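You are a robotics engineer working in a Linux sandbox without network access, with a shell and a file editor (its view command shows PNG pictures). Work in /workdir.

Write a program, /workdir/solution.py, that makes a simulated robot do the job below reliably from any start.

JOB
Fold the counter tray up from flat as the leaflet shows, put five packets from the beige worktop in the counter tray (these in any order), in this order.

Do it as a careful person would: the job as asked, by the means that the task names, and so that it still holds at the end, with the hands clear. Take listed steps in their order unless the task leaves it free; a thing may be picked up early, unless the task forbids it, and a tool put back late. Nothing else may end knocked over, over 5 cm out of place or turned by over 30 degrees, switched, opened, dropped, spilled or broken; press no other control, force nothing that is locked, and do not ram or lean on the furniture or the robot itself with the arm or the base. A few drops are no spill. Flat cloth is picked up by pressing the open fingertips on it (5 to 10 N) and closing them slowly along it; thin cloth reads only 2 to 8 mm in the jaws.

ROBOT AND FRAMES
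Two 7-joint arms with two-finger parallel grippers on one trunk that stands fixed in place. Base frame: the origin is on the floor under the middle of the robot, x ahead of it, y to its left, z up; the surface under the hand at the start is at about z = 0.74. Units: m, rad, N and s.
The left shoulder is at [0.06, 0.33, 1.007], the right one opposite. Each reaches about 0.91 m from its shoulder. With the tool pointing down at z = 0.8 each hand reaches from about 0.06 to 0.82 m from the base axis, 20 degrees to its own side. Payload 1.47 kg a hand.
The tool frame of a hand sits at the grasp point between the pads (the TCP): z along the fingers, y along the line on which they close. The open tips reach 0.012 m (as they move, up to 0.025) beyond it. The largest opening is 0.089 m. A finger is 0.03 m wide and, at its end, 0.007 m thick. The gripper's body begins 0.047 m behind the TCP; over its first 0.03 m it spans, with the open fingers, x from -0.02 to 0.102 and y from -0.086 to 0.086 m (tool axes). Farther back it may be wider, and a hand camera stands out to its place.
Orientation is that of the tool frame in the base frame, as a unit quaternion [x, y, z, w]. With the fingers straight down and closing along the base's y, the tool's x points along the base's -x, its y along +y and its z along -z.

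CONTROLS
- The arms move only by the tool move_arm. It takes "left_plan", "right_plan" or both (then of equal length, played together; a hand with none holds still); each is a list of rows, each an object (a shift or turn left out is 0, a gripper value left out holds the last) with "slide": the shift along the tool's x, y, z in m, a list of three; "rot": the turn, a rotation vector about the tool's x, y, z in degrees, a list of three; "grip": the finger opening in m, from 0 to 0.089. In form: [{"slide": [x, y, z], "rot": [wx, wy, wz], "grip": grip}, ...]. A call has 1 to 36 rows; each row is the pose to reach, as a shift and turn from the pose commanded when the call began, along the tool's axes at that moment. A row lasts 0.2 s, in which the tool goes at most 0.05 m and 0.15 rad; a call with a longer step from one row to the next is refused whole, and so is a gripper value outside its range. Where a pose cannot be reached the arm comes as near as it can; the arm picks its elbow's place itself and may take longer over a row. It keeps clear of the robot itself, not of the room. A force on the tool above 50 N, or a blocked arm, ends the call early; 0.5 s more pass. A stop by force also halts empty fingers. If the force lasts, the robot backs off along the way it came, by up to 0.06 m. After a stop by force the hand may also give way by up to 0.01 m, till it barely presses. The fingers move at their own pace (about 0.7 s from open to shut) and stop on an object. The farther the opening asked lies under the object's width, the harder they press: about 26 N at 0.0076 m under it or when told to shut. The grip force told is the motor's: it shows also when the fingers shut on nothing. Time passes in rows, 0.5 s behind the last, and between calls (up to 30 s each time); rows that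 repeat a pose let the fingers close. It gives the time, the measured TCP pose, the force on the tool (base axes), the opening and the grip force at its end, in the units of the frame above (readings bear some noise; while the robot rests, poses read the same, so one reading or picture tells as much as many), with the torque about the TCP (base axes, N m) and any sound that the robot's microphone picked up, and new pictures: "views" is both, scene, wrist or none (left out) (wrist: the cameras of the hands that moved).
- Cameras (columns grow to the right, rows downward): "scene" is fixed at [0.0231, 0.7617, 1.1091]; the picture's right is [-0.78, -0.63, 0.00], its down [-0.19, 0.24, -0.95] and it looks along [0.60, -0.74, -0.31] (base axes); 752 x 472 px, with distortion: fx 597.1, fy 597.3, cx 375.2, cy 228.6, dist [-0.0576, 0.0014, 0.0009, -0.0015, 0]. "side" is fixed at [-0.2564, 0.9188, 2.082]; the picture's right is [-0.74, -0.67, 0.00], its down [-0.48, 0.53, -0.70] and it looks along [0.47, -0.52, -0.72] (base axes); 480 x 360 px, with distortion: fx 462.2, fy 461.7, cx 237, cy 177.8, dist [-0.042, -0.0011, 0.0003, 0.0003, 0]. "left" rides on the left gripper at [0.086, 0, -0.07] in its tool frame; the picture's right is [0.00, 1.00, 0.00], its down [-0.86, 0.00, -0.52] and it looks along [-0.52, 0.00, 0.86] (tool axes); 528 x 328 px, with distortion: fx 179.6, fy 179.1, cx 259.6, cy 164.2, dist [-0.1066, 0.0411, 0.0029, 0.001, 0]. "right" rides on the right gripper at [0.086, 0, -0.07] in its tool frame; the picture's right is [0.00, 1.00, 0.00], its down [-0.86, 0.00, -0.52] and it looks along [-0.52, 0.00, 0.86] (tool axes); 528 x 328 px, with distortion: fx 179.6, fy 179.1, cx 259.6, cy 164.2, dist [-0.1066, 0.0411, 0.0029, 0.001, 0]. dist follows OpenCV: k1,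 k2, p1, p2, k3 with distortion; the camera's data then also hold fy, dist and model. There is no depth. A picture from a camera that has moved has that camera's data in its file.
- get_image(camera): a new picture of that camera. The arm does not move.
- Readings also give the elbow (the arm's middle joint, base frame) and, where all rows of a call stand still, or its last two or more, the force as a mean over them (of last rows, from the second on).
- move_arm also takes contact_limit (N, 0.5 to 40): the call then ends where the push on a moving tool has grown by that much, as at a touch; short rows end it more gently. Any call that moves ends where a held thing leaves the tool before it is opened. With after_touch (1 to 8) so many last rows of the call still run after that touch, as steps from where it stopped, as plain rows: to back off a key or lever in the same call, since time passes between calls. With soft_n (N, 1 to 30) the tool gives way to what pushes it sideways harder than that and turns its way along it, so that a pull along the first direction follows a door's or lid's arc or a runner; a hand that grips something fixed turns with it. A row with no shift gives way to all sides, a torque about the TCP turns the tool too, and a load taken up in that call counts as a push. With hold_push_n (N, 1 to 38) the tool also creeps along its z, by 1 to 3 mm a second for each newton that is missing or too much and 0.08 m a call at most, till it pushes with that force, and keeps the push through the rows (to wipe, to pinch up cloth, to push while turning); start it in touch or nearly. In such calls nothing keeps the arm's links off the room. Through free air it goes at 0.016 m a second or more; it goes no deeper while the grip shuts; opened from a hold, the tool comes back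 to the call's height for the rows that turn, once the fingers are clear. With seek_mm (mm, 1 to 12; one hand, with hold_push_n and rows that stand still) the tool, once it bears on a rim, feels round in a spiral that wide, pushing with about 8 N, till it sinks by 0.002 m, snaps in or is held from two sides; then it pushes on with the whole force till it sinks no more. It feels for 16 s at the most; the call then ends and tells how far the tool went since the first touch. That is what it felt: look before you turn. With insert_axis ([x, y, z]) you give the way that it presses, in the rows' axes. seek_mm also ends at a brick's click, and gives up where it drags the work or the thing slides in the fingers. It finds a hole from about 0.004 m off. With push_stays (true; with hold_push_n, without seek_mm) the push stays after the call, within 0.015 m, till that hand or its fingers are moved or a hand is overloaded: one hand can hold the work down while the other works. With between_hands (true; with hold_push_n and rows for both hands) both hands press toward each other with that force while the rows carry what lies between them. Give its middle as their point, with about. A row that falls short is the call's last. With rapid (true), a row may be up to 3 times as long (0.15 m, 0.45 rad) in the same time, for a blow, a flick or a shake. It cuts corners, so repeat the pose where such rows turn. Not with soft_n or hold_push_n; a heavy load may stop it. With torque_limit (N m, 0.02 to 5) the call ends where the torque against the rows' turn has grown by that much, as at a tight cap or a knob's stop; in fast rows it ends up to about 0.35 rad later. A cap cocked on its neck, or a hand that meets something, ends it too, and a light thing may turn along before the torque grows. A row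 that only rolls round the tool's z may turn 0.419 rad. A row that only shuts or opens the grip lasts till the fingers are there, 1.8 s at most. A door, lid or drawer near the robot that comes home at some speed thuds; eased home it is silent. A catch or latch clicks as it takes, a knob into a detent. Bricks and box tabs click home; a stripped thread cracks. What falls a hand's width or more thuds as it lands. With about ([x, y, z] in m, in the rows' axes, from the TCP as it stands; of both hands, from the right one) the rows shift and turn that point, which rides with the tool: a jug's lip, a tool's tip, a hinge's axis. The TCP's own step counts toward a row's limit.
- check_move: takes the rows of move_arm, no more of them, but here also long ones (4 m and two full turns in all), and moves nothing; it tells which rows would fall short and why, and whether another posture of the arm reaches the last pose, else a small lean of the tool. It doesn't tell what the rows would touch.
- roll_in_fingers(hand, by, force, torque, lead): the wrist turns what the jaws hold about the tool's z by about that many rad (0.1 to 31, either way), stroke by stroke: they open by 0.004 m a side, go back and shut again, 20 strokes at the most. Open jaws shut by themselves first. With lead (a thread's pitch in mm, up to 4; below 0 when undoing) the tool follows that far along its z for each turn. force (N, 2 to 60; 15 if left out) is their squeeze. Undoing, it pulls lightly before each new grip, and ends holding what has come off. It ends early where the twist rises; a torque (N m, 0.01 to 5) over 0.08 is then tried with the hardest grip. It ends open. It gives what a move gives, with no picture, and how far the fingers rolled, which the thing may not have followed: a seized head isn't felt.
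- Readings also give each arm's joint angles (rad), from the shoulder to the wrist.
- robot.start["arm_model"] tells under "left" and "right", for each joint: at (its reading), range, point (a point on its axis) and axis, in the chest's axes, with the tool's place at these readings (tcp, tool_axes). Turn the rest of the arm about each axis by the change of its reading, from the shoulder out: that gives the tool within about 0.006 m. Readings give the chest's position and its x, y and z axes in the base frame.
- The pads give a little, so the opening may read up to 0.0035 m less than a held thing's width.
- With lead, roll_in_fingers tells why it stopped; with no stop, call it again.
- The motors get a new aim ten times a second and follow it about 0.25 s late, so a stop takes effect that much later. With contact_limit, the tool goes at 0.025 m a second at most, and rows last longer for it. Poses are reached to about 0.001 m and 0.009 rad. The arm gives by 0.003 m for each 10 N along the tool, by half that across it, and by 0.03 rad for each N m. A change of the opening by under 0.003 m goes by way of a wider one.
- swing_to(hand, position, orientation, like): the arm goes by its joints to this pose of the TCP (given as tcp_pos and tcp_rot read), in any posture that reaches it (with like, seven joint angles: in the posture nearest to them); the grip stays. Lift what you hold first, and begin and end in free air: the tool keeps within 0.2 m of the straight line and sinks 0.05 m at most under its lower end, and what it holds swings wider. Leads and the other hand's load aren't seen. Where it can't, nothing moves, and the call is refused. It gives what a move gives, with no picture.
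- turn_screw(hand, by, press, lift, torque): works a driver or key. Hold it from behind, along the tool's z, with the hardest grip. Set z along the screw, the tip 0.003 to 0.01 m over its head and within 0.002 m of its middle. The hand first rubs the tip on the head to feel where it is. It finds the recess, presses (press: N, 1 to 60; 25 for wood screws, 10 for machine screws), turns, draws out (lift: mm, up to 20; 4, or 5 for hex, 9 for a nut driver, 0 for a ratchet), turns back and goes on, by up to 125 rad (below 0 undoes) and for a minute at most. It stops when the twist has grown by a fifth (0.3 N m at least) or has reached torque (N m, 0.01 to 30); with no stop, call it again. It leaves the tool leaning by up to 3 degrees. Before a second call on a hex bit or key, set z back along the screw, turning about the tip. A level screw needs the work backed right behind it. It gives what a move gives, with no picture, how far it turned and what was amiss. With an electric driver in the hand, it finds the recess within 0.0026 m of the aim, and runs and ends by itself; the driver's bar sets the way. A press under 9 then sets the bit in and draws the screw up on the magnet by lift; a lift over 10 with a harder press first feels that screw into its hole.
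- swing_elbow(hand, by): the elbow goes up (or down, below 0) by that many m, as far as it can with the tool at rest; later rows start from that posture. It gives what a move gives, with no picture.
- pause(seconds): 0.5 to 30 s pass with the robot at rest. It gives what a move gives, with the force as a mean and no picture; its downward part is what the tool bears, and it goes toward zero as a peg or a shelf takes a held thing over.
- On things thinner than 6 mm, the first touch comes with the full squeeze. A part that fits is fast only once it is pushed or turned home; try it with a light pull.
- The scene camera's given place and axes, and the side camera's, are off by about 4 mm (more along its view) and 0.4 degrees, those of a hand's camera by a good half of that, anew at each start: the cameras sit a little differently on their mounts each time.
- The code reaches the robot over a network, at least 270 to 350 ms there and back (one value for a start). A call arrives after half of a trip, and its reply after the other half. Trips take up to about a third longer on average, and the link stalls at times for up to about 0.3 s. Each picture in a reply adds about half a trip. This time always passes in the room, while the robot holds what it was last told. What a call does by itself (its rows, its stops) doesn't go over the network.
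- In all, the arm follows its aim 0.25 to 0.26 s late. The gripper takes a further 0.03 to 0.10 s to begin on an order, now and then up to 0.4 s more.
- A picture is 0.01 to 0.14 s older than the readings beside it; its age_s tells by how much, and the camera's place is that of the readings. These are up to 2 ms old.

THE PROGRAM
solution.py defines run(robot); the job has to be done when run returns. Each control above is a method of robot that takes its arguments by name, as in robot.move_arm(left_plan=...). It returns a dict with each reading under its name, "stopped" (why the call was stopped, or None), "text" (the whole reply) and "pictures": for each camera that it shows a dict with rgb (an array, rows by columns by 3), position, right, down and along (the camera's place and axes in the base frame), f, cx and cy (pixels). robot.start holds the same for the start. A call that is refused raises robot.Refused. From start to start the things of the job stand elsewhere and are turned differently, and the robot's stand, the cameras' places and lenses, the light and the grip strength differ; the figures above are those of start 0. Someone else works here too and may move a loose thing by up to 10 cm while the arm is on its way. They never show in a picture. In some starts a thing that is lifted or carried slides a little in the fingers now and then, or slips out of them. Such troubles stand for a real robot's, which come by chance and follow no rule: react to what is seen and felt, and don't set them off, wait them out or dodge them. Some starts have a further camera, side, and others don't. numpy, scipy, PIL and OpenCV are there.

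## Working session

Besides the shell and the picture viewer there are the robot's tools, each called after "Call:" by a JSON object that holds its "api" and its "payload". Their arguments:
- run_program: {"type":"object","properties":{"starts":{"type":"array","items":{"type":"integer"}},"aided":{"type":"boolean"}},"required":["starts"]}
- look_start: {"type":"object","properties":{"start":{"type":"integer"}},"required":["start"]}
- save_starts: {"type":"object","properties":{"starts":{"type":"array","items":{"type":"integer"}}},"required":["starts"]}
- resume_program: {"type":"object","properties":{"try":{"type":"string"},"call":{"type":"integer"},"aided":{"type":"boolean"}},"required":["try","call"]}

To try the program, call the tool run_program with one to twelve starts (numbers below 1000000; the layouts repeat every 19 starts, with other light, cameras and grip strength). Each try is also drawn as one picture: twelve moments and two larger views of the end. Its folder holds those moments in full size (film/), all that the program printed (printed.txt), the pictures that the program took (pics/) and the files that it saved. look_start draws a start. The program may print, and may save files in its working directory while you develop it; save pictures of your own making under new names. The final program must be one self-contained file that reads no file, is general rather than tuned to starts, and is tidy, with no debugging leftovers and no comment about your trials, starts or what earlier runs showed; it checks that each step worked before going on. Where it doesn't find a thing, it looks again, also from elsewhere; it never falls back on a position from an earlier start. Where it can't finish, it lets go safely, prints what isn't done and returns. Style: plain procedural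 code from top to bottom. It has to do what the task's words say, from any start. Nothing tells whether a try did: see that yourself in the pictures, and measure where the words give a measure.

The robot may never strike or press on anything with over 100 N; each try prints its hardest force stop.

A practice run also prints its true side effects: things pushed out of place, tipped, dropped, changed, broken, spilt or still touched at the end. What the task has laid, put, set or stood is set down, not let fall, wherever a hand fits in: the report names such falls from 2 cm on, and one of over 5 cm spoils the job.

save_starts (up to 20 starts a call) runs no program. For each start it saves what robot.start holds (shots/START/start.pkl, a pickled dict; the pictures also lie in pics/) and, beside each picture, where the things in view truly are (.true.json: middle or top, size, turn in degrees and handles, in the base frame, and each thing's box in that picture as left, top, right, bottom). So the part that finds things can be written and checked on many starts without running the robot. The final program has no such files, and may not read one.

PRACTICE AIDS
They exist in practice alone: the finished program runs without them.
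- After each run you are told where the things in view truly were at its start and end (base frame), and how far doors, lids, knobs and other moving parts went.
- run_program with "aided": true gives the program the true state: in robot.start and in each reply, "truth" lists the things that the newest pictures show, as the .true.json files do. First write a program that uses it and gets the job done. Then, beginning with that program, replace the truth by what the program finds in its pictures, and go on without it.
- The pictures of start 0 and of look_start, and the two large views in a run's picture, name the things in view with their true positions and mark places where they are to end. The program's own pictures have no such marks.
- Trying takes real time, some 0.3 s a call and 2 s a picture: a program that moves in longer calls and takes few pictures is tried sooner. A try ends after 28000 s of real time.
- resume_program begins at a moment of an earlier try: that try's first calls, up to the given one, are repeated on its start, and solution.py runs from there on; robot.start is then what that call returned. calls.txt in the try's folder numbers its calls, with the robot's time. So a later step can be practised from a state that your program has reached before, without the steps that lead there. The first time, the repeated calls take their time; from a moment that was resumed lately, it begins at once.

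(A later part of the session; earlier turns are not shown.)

View /workdir/tmp/a.png

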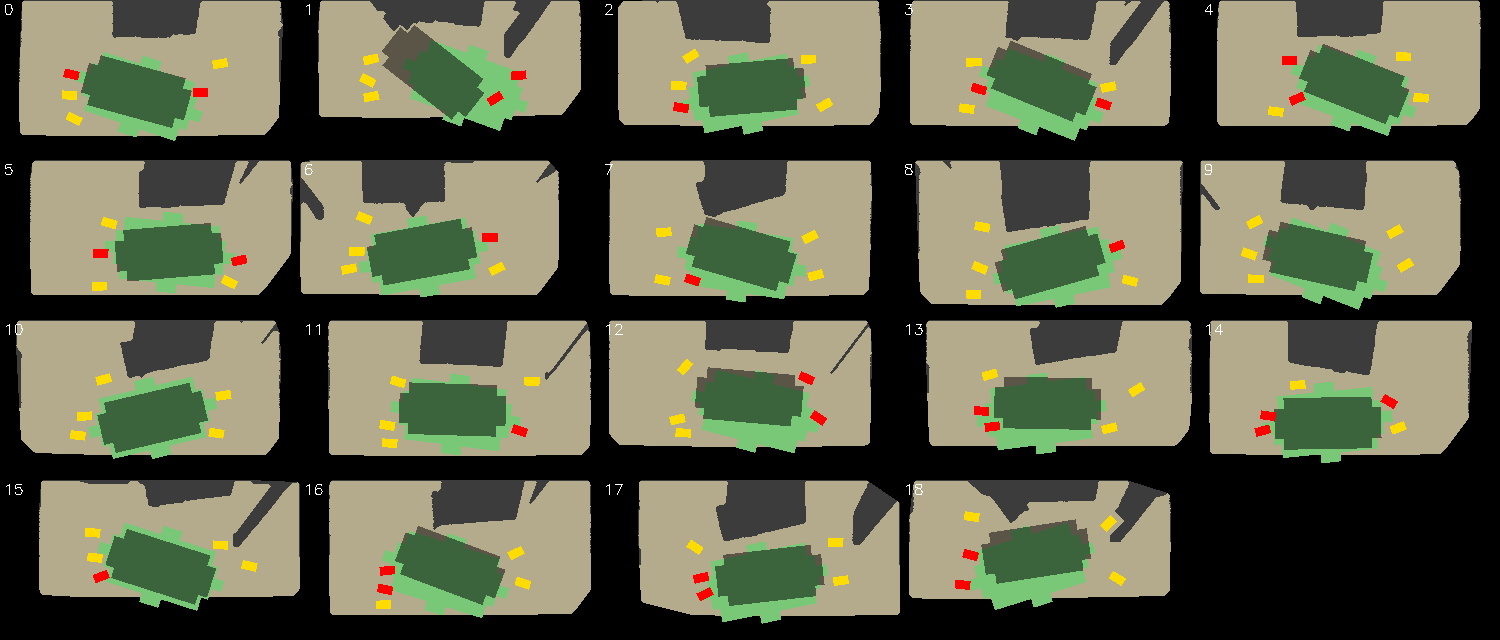

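```bash
cd /workdir; wc -l src/*.py; cat src/1_head.py src/2_vision.py
```

```text
  110 src/1_head.py
  234 src/2_vision.py
  184 src/3_motion.py
   93 src/4_survey.py
  173 src/5_fold.py
  161 src/6_packets.py
   10 src/7_main.py
  965 total
"""Fold the counter tray up from flat and put the five packets in it.

A place is (x, y, yaw) on the worktop. The tray's u runs along its length to the robot's left,
its v across it, away from the robot. A pose is (position, rotation matrix, finger opening).
"""
import re

import cv2
import numpy as np
from scipy import ndimage
from scipy.spatial.transform import Rotation

HANDS = ("left", "right")
SIDE = {"left": 1, "right": -1}
OTHER = {"left": "right", "right": "left"}
UP = np.array([0.0, 0.0, 1.0])

# The arms: the left shoulder, the wrist's distance behind the TCP and its reach (m), each joint's give
# (rad for each N m), the stiffness along the tool (N/m) and the TCP's height over the worktop on its travels (m).
SHOULDER, WRIST, REACH = np.array([0.06, 0.33, 1.007]), 0.247, 0.705
JOINT_GIVE = np.array([0.75, 1.75, 1.3, 0.75, 4.4, 4.4, 7.0]) / 1000
STIFFNESS, PAD_GIVE = 7000, 0.00013
CRUISE = 0.125

# The tray's blank (m), measured from its middle and from crease to crease.
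CARD = 0.003
HALF_LENGTH, HALF_WIDTH = 0.153, 0.0765
WALL, EAR_HINGE, EAR = 0.0525, 0.150, 0.070
OUTER, TOP, INNER = 0.0532, 0.007, 0.0496
FLAP_EDGE = HALF_LENGTH + OUTER + TOP + INNER
PACKET_COUNT = 5
PACKET_LENGTH, PACKET_WIDTH, PACKET_HEIGHT = 0.076, 0.044, 0.040

state = {}


class Failed(Exception):
    """A step did not work, even when it was tried again."""


# ---------------------------------------------------------------- geometry

def unit(v):
    return np.asarray(v, float) / np.linalg.norm(v)


def turn(axis, degrees):
    return Rotation.from_rotvec(unit(axis) * np.radians(degrees)).as_matrix()


def heading_2d(degrees):
    return np.array([np.cos(np.radians(degrees)), np.sin(np.radians(degrees))])


def axes(place):
    """The middle of a place on the worktop, and its u and v."""
    c, s = np.cos(place[2]), np.sin(place[2])
    return np.array([place[0], place[1], state["table"]]), np.array([-s, c, 0.0]), np.array([c, s, 0.0])


def in_base(place, points):
    """Points given as (u, v, height) at a place, in the base frame."""
    c, u, v = axes(place)
    return c + np.asarray(points) @ np.array([u, v, UP])


def flap_line(outer, top, inner):
    """The creases and the edge of an end flap as (u, height), with its creases at these angles."""
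    steps = [[HALF_LENGTH, CARD / 2], OUTER * heading_2d(outer), TOP * heading_2d(outer + top),
             INNER * heading_2d(outer + top + inner)]
    return np.cumsum(steps, axis=0)


def wall_points(side, angle, points):
    """Points (u, up the wall, off its inner face) of the long wall on that side of v, as (u, v, height)."""
    c, s = heading_2d(angle)
    u, up, off = np.asarray(points, float).T
    return np.column_stack([u, side * (HALF_WIDTH + up * c - off * s), CARD / 2 + up * s + off * c])


def ear_points(side, end, wall, angle, points):
    """Points (from the ear's crease, up the wall) of an ear, as (u, v, height)."""
    c, s = heading_2d(angle)
    return wall_points(side, wall, [(end * (EAR_HINGE + r * c), up, r * s) for r, up in points])


def tray_panels(folds):
    """The tray's panels as lists of corners (u, v, height)."""
    panels = [np.array([(a * HALF_LENGTH, b * HALF_WIDTH, CARD / 2) for a, b in ((1, 1), (1, -1), (-1, -1), (-1, 1))])]
    ear = [(0, 0.003), (EAR - 0.005, 0.004), (EAR, 0.010), (EAR, 0.032), (0.046, 0.0475), (0, 0.0495)]
    for side in (1, -1):
        wall = folds["wall", side]
        panels.append(wall_points(side, wall, [(EAR_HINGE, 0, 0), (EAR_HINGE, WALL, 0), (-EAR_HINGE, WALL, 0), (-EAR_HINGE, 0, 0)]))
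        panels += [ear_points(side, end, wall, folds["ear", side, end], ear) for end in (1, -1)]
    for end in (1, -1):
        line = flap_line(folds["outer", end], folds["top", end], folds["inner", end])
        for i, (near, far) in enumerate(((HALF_WIDTH, HALF_WIDTH), (0.072, 0.072), (0.072, 0.070))):
            corners = ((i, near), (i + 1, far), (i + 1, -far), (i, -near))
            panels.append(np.array([(end * line[k, 0], v, line[k, 1]) for k, v in corners]))
    return panels


def packet_hull():
    """Points (u, v, height) on a packet that lies along u: a round body with a flat seal at each end."""
    ring = [heading_2d(a) for a in range(0, 360, 30)]
    ring = [np.sign(d) * np.abs(d) ** 0.75 for d in ring]
    body = [(end * 0.021, d[0] * PACKET_WIDTH / 2, (1 + d[1]) * PACKET_HEIGHT / 2) for end in (1, -1) for d in ring]
    seals = [(end * PACKET_LENGTH / 2, side * PACKET_WIDTH / 2, PACKET_HEIGHT / 2) for end in (1, -1) for side in (1, -1)]
    return np.array(body + seals)


# ---------------------------------------------------------------- seeing

def camera_of(view, mount=None):
    """The place and axes of a picture's camera, with the error of its mount taken out."""
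    mount = state["mount"][view["name"]] if mount is None else mount
    return view["position"] + mount[:3] @ view["axes"], Rotation.from_rotvec(mount[3:]).as_matrix() @ view["axes"]


def project(view, points, mount=None):
    position, camera_axes = camera_of(view, mount)
    p = (np.asarray(points) - position) @ camera_axes.T
    return p[..., :2] / np.maximum(p[..., 2:], 0.005) * view["focus"] + view["centre"]


def sample(image, pixels):
    """Values of an image at these pixels; 0 outside it."""
    flat = np.clip(pixels, -10, 2000).astype(np.float32).reshape(-1, pixels.shape[-2], 2)
    parts = [cv2.remap(image, flat[i:i + 30000], None, cv2.INTER_LINEAR) for i in range(0, len(flat), 30000)]
    return np.concatenate(parts).reshape(pixels.shape[:-1])


def worktop_grid(step, x=(0.2, 1.0), y=(-0.75, 0.75)):
    X, Y = np.meshgrid(np.arange(x[0], x[1], step), np.arange(y[0], y[1], step), indexing="ij")
    return np.stack([X, Y, np.full_like(X, state["table"])], axis=-1)


def make_view(name, picture):
    """A picture without its distortion, and how much each pixel is bare worktop, coloured or yellow."""
    focus = np.array([picture["f"], picture.get("fy", picture["f"])])
    centre = np.array([picture["cx"], picture["cy"]])
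    K = np.array([[focus[0], 0, centre[0]], [0, focus[1], centre[1]], [0, 0, 1]])
    rgb = cv2.undistort(np.ascontiguousarray(picture["rgb"]), K, np.array(picture.get("dist", np.zeros(5)), float))
    rgb = cv2.GaussianBlur(rgb.astype(np.float32), (0, 0), 0.6)
    if name in HANDS:
        rgb[int(centre[1] + 0.62 * focus[1]):] = 0
    view = dict(name=name, focus=focus, centre=centre, position=np.array(picture["position"], float),
                axes=np.array([picture["right"], picture["down"], picture["along"]], float), bright=rgb[..., 1])
    logs = np.log(rgb + 4)
    a, b = logs[..., 0] - logs[..., 1], logs[..., 1] - logs[..., 2]
    if name not in state["beige"]:
        pixels = project(view, worktop_grid(0.01, (0.42, 0.75), (-0.45, 0.45)))
        A, B, G = (sample(m, pixels) for m in (a, b, rgb[..., 1]))
        pale = (G > 70) & (np.abs(A - 0.1) < 0.15) & (np.abs(B - 0.22) < 0.17)
        if pale.sum() > 100:
            state["beige"][name] = np.median(A[pale]), np.median(B[pale])
    a0, b0 = state["beige"].get(name, (0.1, 0.2))
    a, b, lit = a - a0, b - b0, rgb[..., 0] > 35
    view["colour"] = (np.clip(np.maximum(a / 0.78, b / 1.25), 0, 1) * lit).astype(np.float32)
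    view["yellow"] = (np.clip(np.maximum(b / 0.9, (a - 0.95) / 0.3 * (b > 0.05)), 0, 1) * lit).astype(np.float32)
    view["table"] = ((np.abs(a - 0.03) < 0.13) & (b > -0.085) & (b < 0.25) & (rgb[..., 1] > 45)).astype(np.float32)
    return view


def outlines(view, parts):
    """For each convex part, its points and the order of those that bound it in the picture."""
    eye = camera_of(view)[0]
    found = []
    for points in parts:
        if len(points) < 10:
            normal = unit(np.cross(points[1] - points[0], points[2] - points[1]))
            shift = normal * np.sign(normal @ (eye - points[0])) * CARD / 2
        else:
            shift = np.zeros(3)
        pixels = np.clip(project(view, points + shift), -5000, 5000)
        found.append((shift, pixels, cv2.convexHull(pixels.astype(np.float32), returnPoints=False).ravel()))
    return found


def silhouette(view, parts):
    mask = np.zeros(view["table"].shape, np.uint8)
    for _, pixels, order in outlines(view, parts):
        cv2.fillConvexPoly(mask, np.round(pixels[order] * 8).astype(np.int32), 1, shift=3)
    return mask.astype(np.float32)


def edge_matches(view, parts, reach, hidden):
    """Points on the silhouette of the parts, each with the nearest place where colour meets bare worktop."""
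    rows, first = [], 0
    for points, (shift, pixels, order) in zip(parts, outlines(view, parts)):
        for i, j in zip(order, np.roll(order, -1)):
            along = pixels[j] - pixels[i]
            count = int(min(np.linalg.norm(along) / 3, 100))
            if count:
                normal = unit([along[1], -along[0]])
                rows += [(first + i, first + j, (k + 0.5) / count, *normal, *shift) for k in range(count)]
        first += len(points)
    rows = np.array(rows).reshape(-1, 8)
    ends, share, normal, shift = rows[:, :2].astype(int), rows[:, 2:3], rows[:, 3:5], rows[:, 5:]
    points = np.vstack(parts)
    at = project(view, points[ends[:, 0]] * (1 - share) + points[ends[:, 1]] * share + shift)
    if not len(at):
        return None
    offsets = np.arange(-reach, reach + 0.1, 0.5)
    line = at[:, None] + normal[:, None] * offsets[:, None]
    colour = sample(view["colour"], line)
    edge = (colour[:, :-1] >= 0.36) & (colour[:, 1:] < 0.36)
    edge &= sample(view["table"], line + 3 * normal[:, None])[:, :-1] > 0.5
    edge &= sample(view["colour"], line - 2 * normal[:, None])[:, :-1] > 0.5
    k = np.argmin(np.where(edge, np.abs(offsets[:-1]), 99), axis=1)
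    n = np.arange(len(k))
    offset = offsets[k] + 0.5 * (colour[n, k] - 0.36) / np.maximum(colour[n, k] - colour[n, k + 1], 1e-3)
    outside = (at + 2.5 * normal)[None]
    seen = (sample(silhouette(view, parts), outside)[0] < 0.3) & (sample(hidden, outside)[0] < 0.3)
    keep = seen & edge.any(axis=1)
    clear = seen & (sample(np.maximum(view["table"], view["colour"]), outside)[0] > 0.5)
    return dict(ends=ends[keep], share=share[keep], normal=normal[keep], shift=shift[keep],
                goal=(at + normal * offset[:, None])[keep], clear=clear.sum())


def fit_outline(views, shape, guess, spread, others=(), reaches=(8, 5, 3, 3), mounts=False):
    """Refine the numbers of a shape, and on request the cameras' mounts, till its outline lies on the pictures' edges.

    Gives the numbers, their standard errors and the share of the outline in plain sight that lies on an edge.
    """
    names = sorted({view["name"] for view in views}) if mounts else []
    size = len(guess)
    prior = np.concatenate([guess] + [np.zeros(6) for _ in names])
    spread = np.concatenate([spread] + [[0.0025] * 3 + [0.004] * 3 for _ in names])
    values = np.concatenate([guess] + [state["mount"][name] for name in names])
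    hidden = [cv2.dilate(silhouette(view, others), np.ones((5, 5))) for view in views]
    for reach in reaches:
        matches = [(view, edge_matches(view, shape(values[:size]), reach, mask)) for view, mask in zip(views, hidden)]
        matches = [(view, m) for view, m in matches if m is not None]
        if sum(len(m["goal"]) for _, m in matches) < 8:
            return values[:size], spread[:size], 0.0

        def misfit(x):
            points = np.vstack(shape(x[:size]))
            errors = []
            for view, m in matches:
                mount = x[size + 6 * names.index(view["name"]):][:6] if mounts else None
                p = points[m["ends"][:, 0]] * (1 - m["share"]) + points[m["ends"][:, 1]] * m["share"] + m["shift"]
                errors.append(((project(view, p, mount) - m["goal"]) * m["normal"]).sum(axis=1))
            return np.concatenate(errors)

        error = misfit(values)
        slope = np.column_stack([(misfit(values + 1e-3 * d) - error) / 1e-3 for d in np.diag(spread)])
        step = np.zeros(len(values))
        for _ in range(5):
            weight = 0.25 / (1 + ((error + slope @ step) / (reach / 4)) ** 2)
            normal = slope.T @ (slope * weight[:, None]) + np.eye(len(values))
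            step = -np.linalg.solve(normal, slope.T @ (weight * error) + (values - prior) / spread)
        values = values + step * spread
        for i, name in enumerate(names):
            state["mount"][name] = values[size + 6 * i:size + 6 * i + 6]
    share = (np.abs(error + slope @ step) < 1.5).sum() / max(sum(m["clear"] for _, m in matches), 1)
    return values[:size], (np.sqrt(np.diag(np.linalg.inv(normal))) * spread)[:size], share


def score_places(views, maps, places, inside, around):
    """How well each place shows colour at the points inside and bare worktop at the points around."""
    points = np.vstack([inside, around]).astype(np.float32)
    signs = np.r_[np.full(len(inside), 1 / len(inside)), np.full(len(around), -1 / len(around))]
    scores = np.zeros(len(places))
    for i in range(0, len(places), 4000):
        x, y, yaw = (places[i:i + 4000, k, None] for k in range(3))
        c, s = np.cos(yaw), np.sin(yaw)
        u, v, z = points.T
        world = np.stack([x - s * u + c * v, y + c * u + s * v, state["table"] + z + 0 * x], axis=-1)
        for view, image in zip(views, maps):
            scores[i:i + 4000] += sample(image, project(view, world)) @ signs
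    return scores / len(views)


def place_grid(middle, reach, step):
    lines = [m + np.arange(-round(r / s), round(r / s) + 1) * s for m, r, s in zip(middle, reach, step)]
    return np.stack(np.meshgrid(*lines, indexing="ij"), axis=-1).reshape(-1, 3)


def tray_parts(place, folds):
    return [in_base(place, panel) for panel in tray_panels(folds)]


def packet_parts(places):
    return [in_base(place, packet_hull()) for place in places]


def search_tray(views, middle, reach):
    """The best place for the tray, as it is folded now, within that reach of a middle."""
    panels = tray_panels(state["folds"])
    inside = np.vstack([0.85 * p + 0.15 * p.mean(axis=0) for p in panels] + [0.5 * panels[0]])
    plan = np.zeros((80, 140), np.uint8)
    for panel in panels:
        cv2.fillConvexPoly(plan, np.round(panel[:, :2] / 0.005 + (70, 40)).astype(np.int32), 1)
    rim = cv2.findContours(cv2.dilate(plan, np.ones((9, 9))), cv2.RETR_EXTERNAL, cv2.CHAIN_APPROX_NONE)[0][0][::6, 0]
    around = np.column_stack([(rim - (70, 40)) * 0.005, np.zeros(len(rim))])
    maps = [cv2.GaussianBlur(view["colour"] * (1 - view["yellow"]) - view["table"], (0, 0), 2) for view in views]
    for step in ((0.02, 0.02, 0.1), (0.005, 0.005, 0.025)):
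        places = place_grid(middle, reach, step)
        middle, reach = places[np.argmax(score_places(views, maps, places, inside, around))], step
    return middle


def fit_tray(views, place, free=(), mounts=False):
    """The tray's place and the angles of the creases named in free; None if the pictures don't bear them out."""
    def shape(x):
        return tray_parts(x[:3], {**state["folds"], **dict(zip(free, x[3:]))})

    guess = np.r_[place, [state["folds"][name] for name in free]]
    spread = np.r_[0.02, 0.02, 0.1, [15.0] * len(free)]
    x, error, share = fit_outline(views, shape, guess, spread, packet_parts(state["packets"]), (12, 8, 5, 3, 3), mounts)
    if share < 0.6 or max(error[:2]) > 0.003 or error[2] > 0.012:
        return None
    return x[:3], dict(zip(free, x[3:]))


def find_packets(views, middle, reach, most):
    """Places of the packets on the worktop within that reach of a middle, the plainest first."""
    tray = tray_parts(state["tray"], state["folds"])
    maps = []
    for view in views:
        masked = cv2.dilate(silhouette(view, tray), np.ones((3, 3)))
        maps.append(cv2.GaussianBlur((np.maximum(view["yellow"], 0.5 * view["colour"]) - view["table"]) * (1 - masked), (0, 0), 1))
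    inside = np.array([(u, v, 0.02) for u in (-0.03, -0.015, 0, 0.015, 0.03) for v in (-0.015, 0, 0.015)] + [(0, 0, 0.035)])
    around = np.array([(u, v, 0.02) for u in (-0.03, 0, 0.03) for v in (-0.032, 0.032)] + [(u, v, 0.02) for u in (-0.048, 0.048) for v in (-0.012, 0.012)])
    spots = place_grid((*middle, 0), (*reach, 0), (0.008, 0.008, 1))
    pixels = [project(view, np.column_stack([spots[:, :2], np.full(len(spots), state["table"] + 0.02)])[:, None]) for view in views]
    yellow = [sample(cv2.GaussianBlur(view["yellow"], (0, 0), 3) * (image > 0), p)[:, 0] for view, image, p in zip(views, maps, pixels)]
    spots = spots[np.max(yellow, axis=0) > 0.15]
    places = (spots[:, None] + np.arange(-6, 6)[:, None] * (0, 0, np.pi / 12)).reshape(-1, 3)
    scores = np.array([score_places([view], [image], places, inside, around) for view, image in zip(views, maps)])
    scores = scores.max(axis=0) + np.minimum(scores.min(axis=0), 0) + 0.3 * scores.mean(axis=0) if len(places) else scores[0]
    found = []
    while len(found) < most and len(places) and scores.max() > 1.0:
        found.append(places[np.argmax(scores)])
        _, u, v = axes(found[-1])
        offset = places[:, :2] - found[-1][:2]
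        scores[(offset @ u[:2] / 0.062) ** 2 + (offset @ v[:2] / 0.038) ** 2 < 1] = 0
    for i, place in enumerate(found):
        others = tray + packet_parts(found[:i] + found[i + 1:])
        found[i] = fit_outline(views, lambda x: packet_parts([x]), place, (0.01, 0.01, 0.3), others, (5, 4, 3))[0]
    return found
```

```bash
cd /workdir; cat src/3_motion.py src/4_survey.py
```

```text
# ---------------------------------------------------------------- moving

def measured(hand):
    reply = state["reply"]
    rotation = Rotation.from_quat(reply[hand + "_tcp_rot"]).as_matrix()
    return np.array(reply[hand + "_tcp_pos"]), rotation, reply[hand + "_finger_gap"]


def force_on(hand):
    return np.array(state["reply"][hand + "_contact_force"])


def tip_length(opening):
    """How far the fingertips reach beyond the TCP."""
    return np.sqrt(0.0549 ** 2 - (opening / 2 - 0.0093) ** 2) - 0.0297


def pointing_down(camera):
    """The tool with its fingers straight down and its camera on that side."""
    x = unit([camera[0], camera[1], 0])
    return np.column_stack([x, np.cross(-UP, x), -UP])


def leaning(way, degrees):
    """The turn that tips the wrist that way."""
    return turn(np.cross(UP, way), degrees)


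def tips_at(point, rotation, opening=0.0):
    """The pose with that point midway between the fingertips."""
    return point - rotation[:, 2] * tip_length(opening), rotation, opening


def pad_at(point, rotation, opening, way):
    """The pose in which the pad of the finger that is farther that way ends at the point."""
    return tips_at(point - rotation[:, 1] * np.sign(rotation[:, 1] @ way) * opening / 2, rotation, opening)


def raised(pose, height):
    return pose[0] + UP * height, pose[1], pose[2]


def opened(pose, opening):
    return pose[0], pose[1], opening


def stretch(hand, pose):
    """How far the wrist is from the shoulder."""
    return np.linalg.norm(pose[0] - WRIST * pose[1][:, 2] - SHOULDER * (1, SIDE[hand], 1), axis=-1)


def jacobian(hand):
    model = state["robot"].start["arm_model"][hand]
    rotation, shift, points, joint_axes = np.eye(3), np.zeros(3), [], []
    for point, axis, at, now in zip(model["point"], model["axis"], model["at"], state["reply"][hand + "_joint angles"]):
        points.append(rotation @ point + shift)
        joint_axes.append(unit(rotation @ axis))
        joint = Rotation.from_rotvec(joint_axes[-1] * (now - at)).as_matrix()
        rotation, shift = joint @ rotation, joint @ (shift - points[-1]) + points[-1]
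    return np.vstack([np.cross(joint_axes, rotation @ model["tcp"] + shift - points).T, np.transpose(joint_axes)])


def braced(hand, pose, force, at=None, torque=np.zeros(3)):
    """The pose to ask for so that the yielding arm stands at pose while the force acts on it at that point."""
    J = jacobian(hand)
    torque = torque if at is None else np.cross(at - pose[0], force)
    give = J @ (JOINT_GIVE * (J.T @ np.r_[force, torque]))
    return pose[0] - give[:3], Rotation.from_rotvec(-give[3:]).as_matrix() @ pose[1], pose[2]


def angle_between(a, b):
    return Rotation.from_matrix(a[1].T @ b[1]).magnitude()


def between(a, b, share):
    rotation = Rotation.from_rotvec(Rotation.from_matrix(a[1].T @ b[1]).as_rotvec() * share).as_matrix()
    return a[0] + share * (b[0] - a[0]), a[1] @ rotation, a[2] + share * (b[2] - a[2])


def short_rows(goals, step):
    """The way from the hands' aims through the goals, cut into rows that the arms accept."""
    rows = []
    for a, b in zip([state["aim"]] + goals, goals):
        count = max(max(np.linalg.norm(b[hand][0] - a[hand][0]) / step, angle_between(a[hand], b[hand]) / 0.14) for hand in b)
        count = max(int(np.ceil(count - 1e-6)), 1)
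        rows += [{hand: between(a[hand], b[hand], (i + 1) / count) for hand in b} for i in range(count)]
    return rows


def plan_for(hand, rows):
    position, rotation, opening = state["aim"][hand]
    plan = []
    for goal in (row[hand] for row in rows):
        plan.append({"slide": (rotation.T @ (goal[0] - position)).tolist(),
                     "rot": Rotation.from_matrix(rotation.T @ goal[1]).as_rotvec(degrees=True).tolist()})
        if abs(goal[2] - opening) > 1e-6:
            plan[-1]["grip"] = opening = float(np.clip(goal[2], 0, 0.089))
    return plan


def take_reply(reply):
    state["reply"] = reply
    state["clicks"] += str(reply.get("heard")).count("click")


def move(ways, step=0.04, **options):
    """Take each hand through its list of poses, both in step. False if a touch or the loss of a load broke in."""
    count = max(len(way) for way in ways.values())
    rows = [{hand: way[min(i, len(way) - 1)] for hand, way in ways.items()} for i in range(count)]
    kept = True
    while rows:
        rows = short_rows(rows, step)
        done = min(len(rows), 36)
        plans = {hand + "_plan": plan_for(hand, rows[:done]) for hand in ways}
        take_reply(state["robot"].move_arm(views="none", **plans, **options))
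        stopped = state["reply"]["stopped"]
        if stopped:
            done = int((re.findall(r"row (\d+)", stopped) + [done])[0])
        misses = []
        for hand in ways:
            asked = rows[done - 1][hand]
            felt = braced(hand, measured(hand), force_on(hand), torque=state["reply"][hand + "_torque"])
            misses.append(max(np.linalg.norm(felt[0] - asked[0]), angle_between(felt, asked) / 10))
            astray = misses[-1] > 0.003 and np.linalg.norm(force_on(hand)) < 2.5
            state["aim"][hand] = opened(felt, asked[2]) if stopped or astray or "hold_push_n" in options else asked
        if stopped and "as much as was asked" in stopped:
            return False
        if stopped and "left the tool" not in stopped:
            raise Failed(stopped)
        if done == len(rows) and max(misses) > 0.01 and "out of reach" in state["reply"]["text"]:
            raise Failed("a pose was out of reach")
        kept = kept and not stopped
        rows = rows[done:] or (rows[-1:] if stopped else [])
    return kept


def wait(seconds):
    for _ in range(int(np.ceil(seconds / 30))):
        take_reply(state["robot"].pause(seconds=min(seconds, 30)))


def heading_of(hand, rotation):
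    """Where the camera stands: 0 is away from the robot, 90 toward the other hand. The wrist turns from -140 to 220."""
    return (140 - SIDE[hand] * np.degrees(np.arctan2(rotation[1, 0], rotation[0, 0]))) % 360 - 140


def travel(goals, height=CRUISE):
    """Take the hands up, over everything on the worktop and down to their goals."""
    ways = {}
    for hand, goal in goals.items():
        now = opened(measured(hand), state["aim"][hand][2])
        a, b = (raised(pose, max(state["table"] + height - pose[0][2], 0)) for pose in (now, goal))
        if np.linalg.norm((goal[0] - now[0])[:2]) < 0.02 and angle_between(now, goal) < 0.2:
            a = b = now
        spin = SIDE[hand] * (heading_of(hand, now[1]) - heading_of(hand, goal[1]))
        rest = Rotation.from_matrix(goal[1] @ (turn(UP, spin) @ now[1]).T).as_rotvec()
        shares = np.linspace(0, 1, 4) if a is not now else []
        ways[hand] = [(a[0] + t * (b[0] - a[0]), Rotation.from_rotvec(rest * t).as_matrix() @ turn(UP, spin * t) @ now[1],
                       now[2] + t * (goal[2] - now[2])) for t in shares] + [goal]
    kept = move(ways)
    if any(np.linalg.norm(state["aim"][hand][0] - goal[0]) > 1e-6 for hand, goal in goals.items()):
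        kept = move({hand: [goal] for hand, goal in goals.items()}) and kept
    return kept


def lower(goals):
    """Take the hands down slowly to goals where they should meet nothing."""
    if not move({hand: [goal] for hand, goal in goals.items()}, 0.01, contact_limit=6):
        raise Failed("something was in the hand's way")


def feel_down(poses):
    """Lower the hands to poses in which they should just touch. Gives how much higher each one does."""
    heights, found = dict.fromkeys(poses, 0.003), {}
    while len(found) < len(poses):
        move({hand: [raised(pose, found.get(hand, heights[hand]))] for hand, pose in poses.items()}, 0.01)
        for hand in set(poses) - set(found):
            if force_on(hand)[2] > 2.5:
                found[hand] = heights[hand] + force_on(hand)[2] / STIFFNESS
            elif heights[hand] < -0.008:
                raise Failed("the fingers felt nothing under them")
            heights[hand] -= 0.0015
    return found

# ---------------------------------------------------------------- finding the things

MAP_STEP = 0.005
WORKTOP = (0.58, 0), (0.34, 0.68)
# Boxes round the tray's middle as half sizes (u, v): what the flat blank covers, and what the folding hands need.
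BLANK = (FLAP_EDGE + 0.004, HALF_WIDTH), (EAR_HINGE + EAR, HALF_WIDTH + WALL)
WORKSPACE = (0.325, 0.028), (0.275, 0.085), (0.24, 0.155), (0.05, 0.2)


def in_boxes(place, points, boxes, margin=0.0):
    c, u, v = axes(place)
    along, across = np.abs((points - c) @ u), np.abs((points - c) @ v)
    return np.any([(along < a + margin) & (across < b + margin) for a, b in boxes], axis=0)


def look(hands=HANDS):
    return [make_view(hand, state["robot"].get_image(camera=hand)["pictures"][hand]) for hand in hands]


def look_around(cameras):
    """Pictures of the worktop from over both its halves, with the cameras turned to these headings."""
    x, y = np.clip(state["tray"][0] - 0.03, 0.42, 0.52), np.clip(state["tray"][1], -0.1, 0.1)
    views = []
    for camera in cameras:
        travel({hand: (np.array([x, y + side * 0.23, state["table"] + 0.2]), pointing_down(heading_2d(-side * camera)), PAD_OPENING)
                for hand, side in SIDE.items()})
        views += look()
    return views


def map_worktop(views):
    """Note how far each spot of the worktop is from its edge, and from what stands at its back."""
    grid = worktop_grid(MAP_STEP)
    bare = np.max([sample(view["table"], project(view, grid)) for view in views], axis=0) > 0.5
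    labels = ndimage.label(ndimage.binary_opening(bare, iterations=2))[0]
    covered = in_boxes(state["tray"], grid, BLANK, 0.01)
    bare = np.isin(labels, labels[ndimage.binary_dilation(covered, iterations=2)]) & (labels > 0)
    top = np.zeros(bare.shape, np.uint8)
    cv2.fillConvexPoly(top, cv2.convexHull(np.argwhere(bare)[:, ::-1].astype(np.int32)), 1)
    for packet in state["packets"]:
        covered |= in_boxes(packet, grid, [(PACKET_LENGTH / 2, PACKET_WIDTH / 2)], 0.025)
    free = ndimage.binary_fill_holes(ndimage.binary_closing(bare | covered)) & (top > 0)
    state["to_edge"] = ndimage.distance_transform_edt(top) * MAP_STEP
    state["to_back"] = ndimage.distance_transform_edt(free | (grid[..., 0] < state["tray"][0] + 0.05)) * MAP_STEP


def room(name, points):
    cells = (points[..., :2] - worktop_grid(MAP_STEP)[0, 0, :2]) / MAP_STEP
    return ndimage.map_coordinates(state[name], np.moveaxis(cells, -1, 0), order=1)


def survey():
    """Find the flat tray, the errors of the cameras' mounts, the packets and the free worktop."""
    first = [make_view(hand, state["robot"].start["pictures"][hand]) for hand in HANDS]
    state["tray"] = search_tray(first, (0.58, 0, 0), (0.2, 0.3, 1.5))
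    views = look_around((150, 75, 0, -90))
    state["tray"] = search_tray(views, state["tray"], (0.14, 0.14, 0.5))
    state["packets"] = find_packets(views, *WORKTOP, PACKET_COUNT)
    found = fit_tray(views, state["tray"], mounts=True)
    if not found:
        raise Failed("the flat tray was not found")
    state["tray"] = found[0]
    state["packets"] = find_packets(views, *WORKTOP, PACKET_COUNT)
    map_worktop(views)


def lookout(hand, height=0.17):
    """A pose over the hand's end of the tray from which its camera sees all of it."""
    c, u, _ = axes(state["tray"])
    return c + u * SIDE[hand] * 0.17 + UP * height, pointing_down(u * SIDE[hand]), PAD_OPENING


def locate_tray(free=()):
    """Find the tray anew, with the angles of its raised walls and of the creases named in free."""
    free = list(free) + [("wall", side) for side in (1, -1) if state["folds"]["wall", side] > 5]
    for height in (0.17, 0.22, 0.27):
        travel({hand: lookout(hand, height) for hand in HANDS})
        views = look()
        found = fit_tray(views, state["tray"], free) or fit_tray(views, search_tray(views, state["tray"], (0.14, 0.14, 0.6)), free)
        if found:
            state["tray"] = found[0]
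            state["folds"].update(found[1])
            return views
    raise Failed("the tray was not found")


def confirm_tray(hands):
    """Look once more just before a touch, and follow a small shift of the tray."""
    found = fit_tray(look(hands), state["tray"])
    if not found or np.abs((found[0] - state["tray"]) * (1, 1, 0.15)).max() > 0.015:
        raise Failed("the tray was not where it had been seen")
    state["tray"] = found[0]
```

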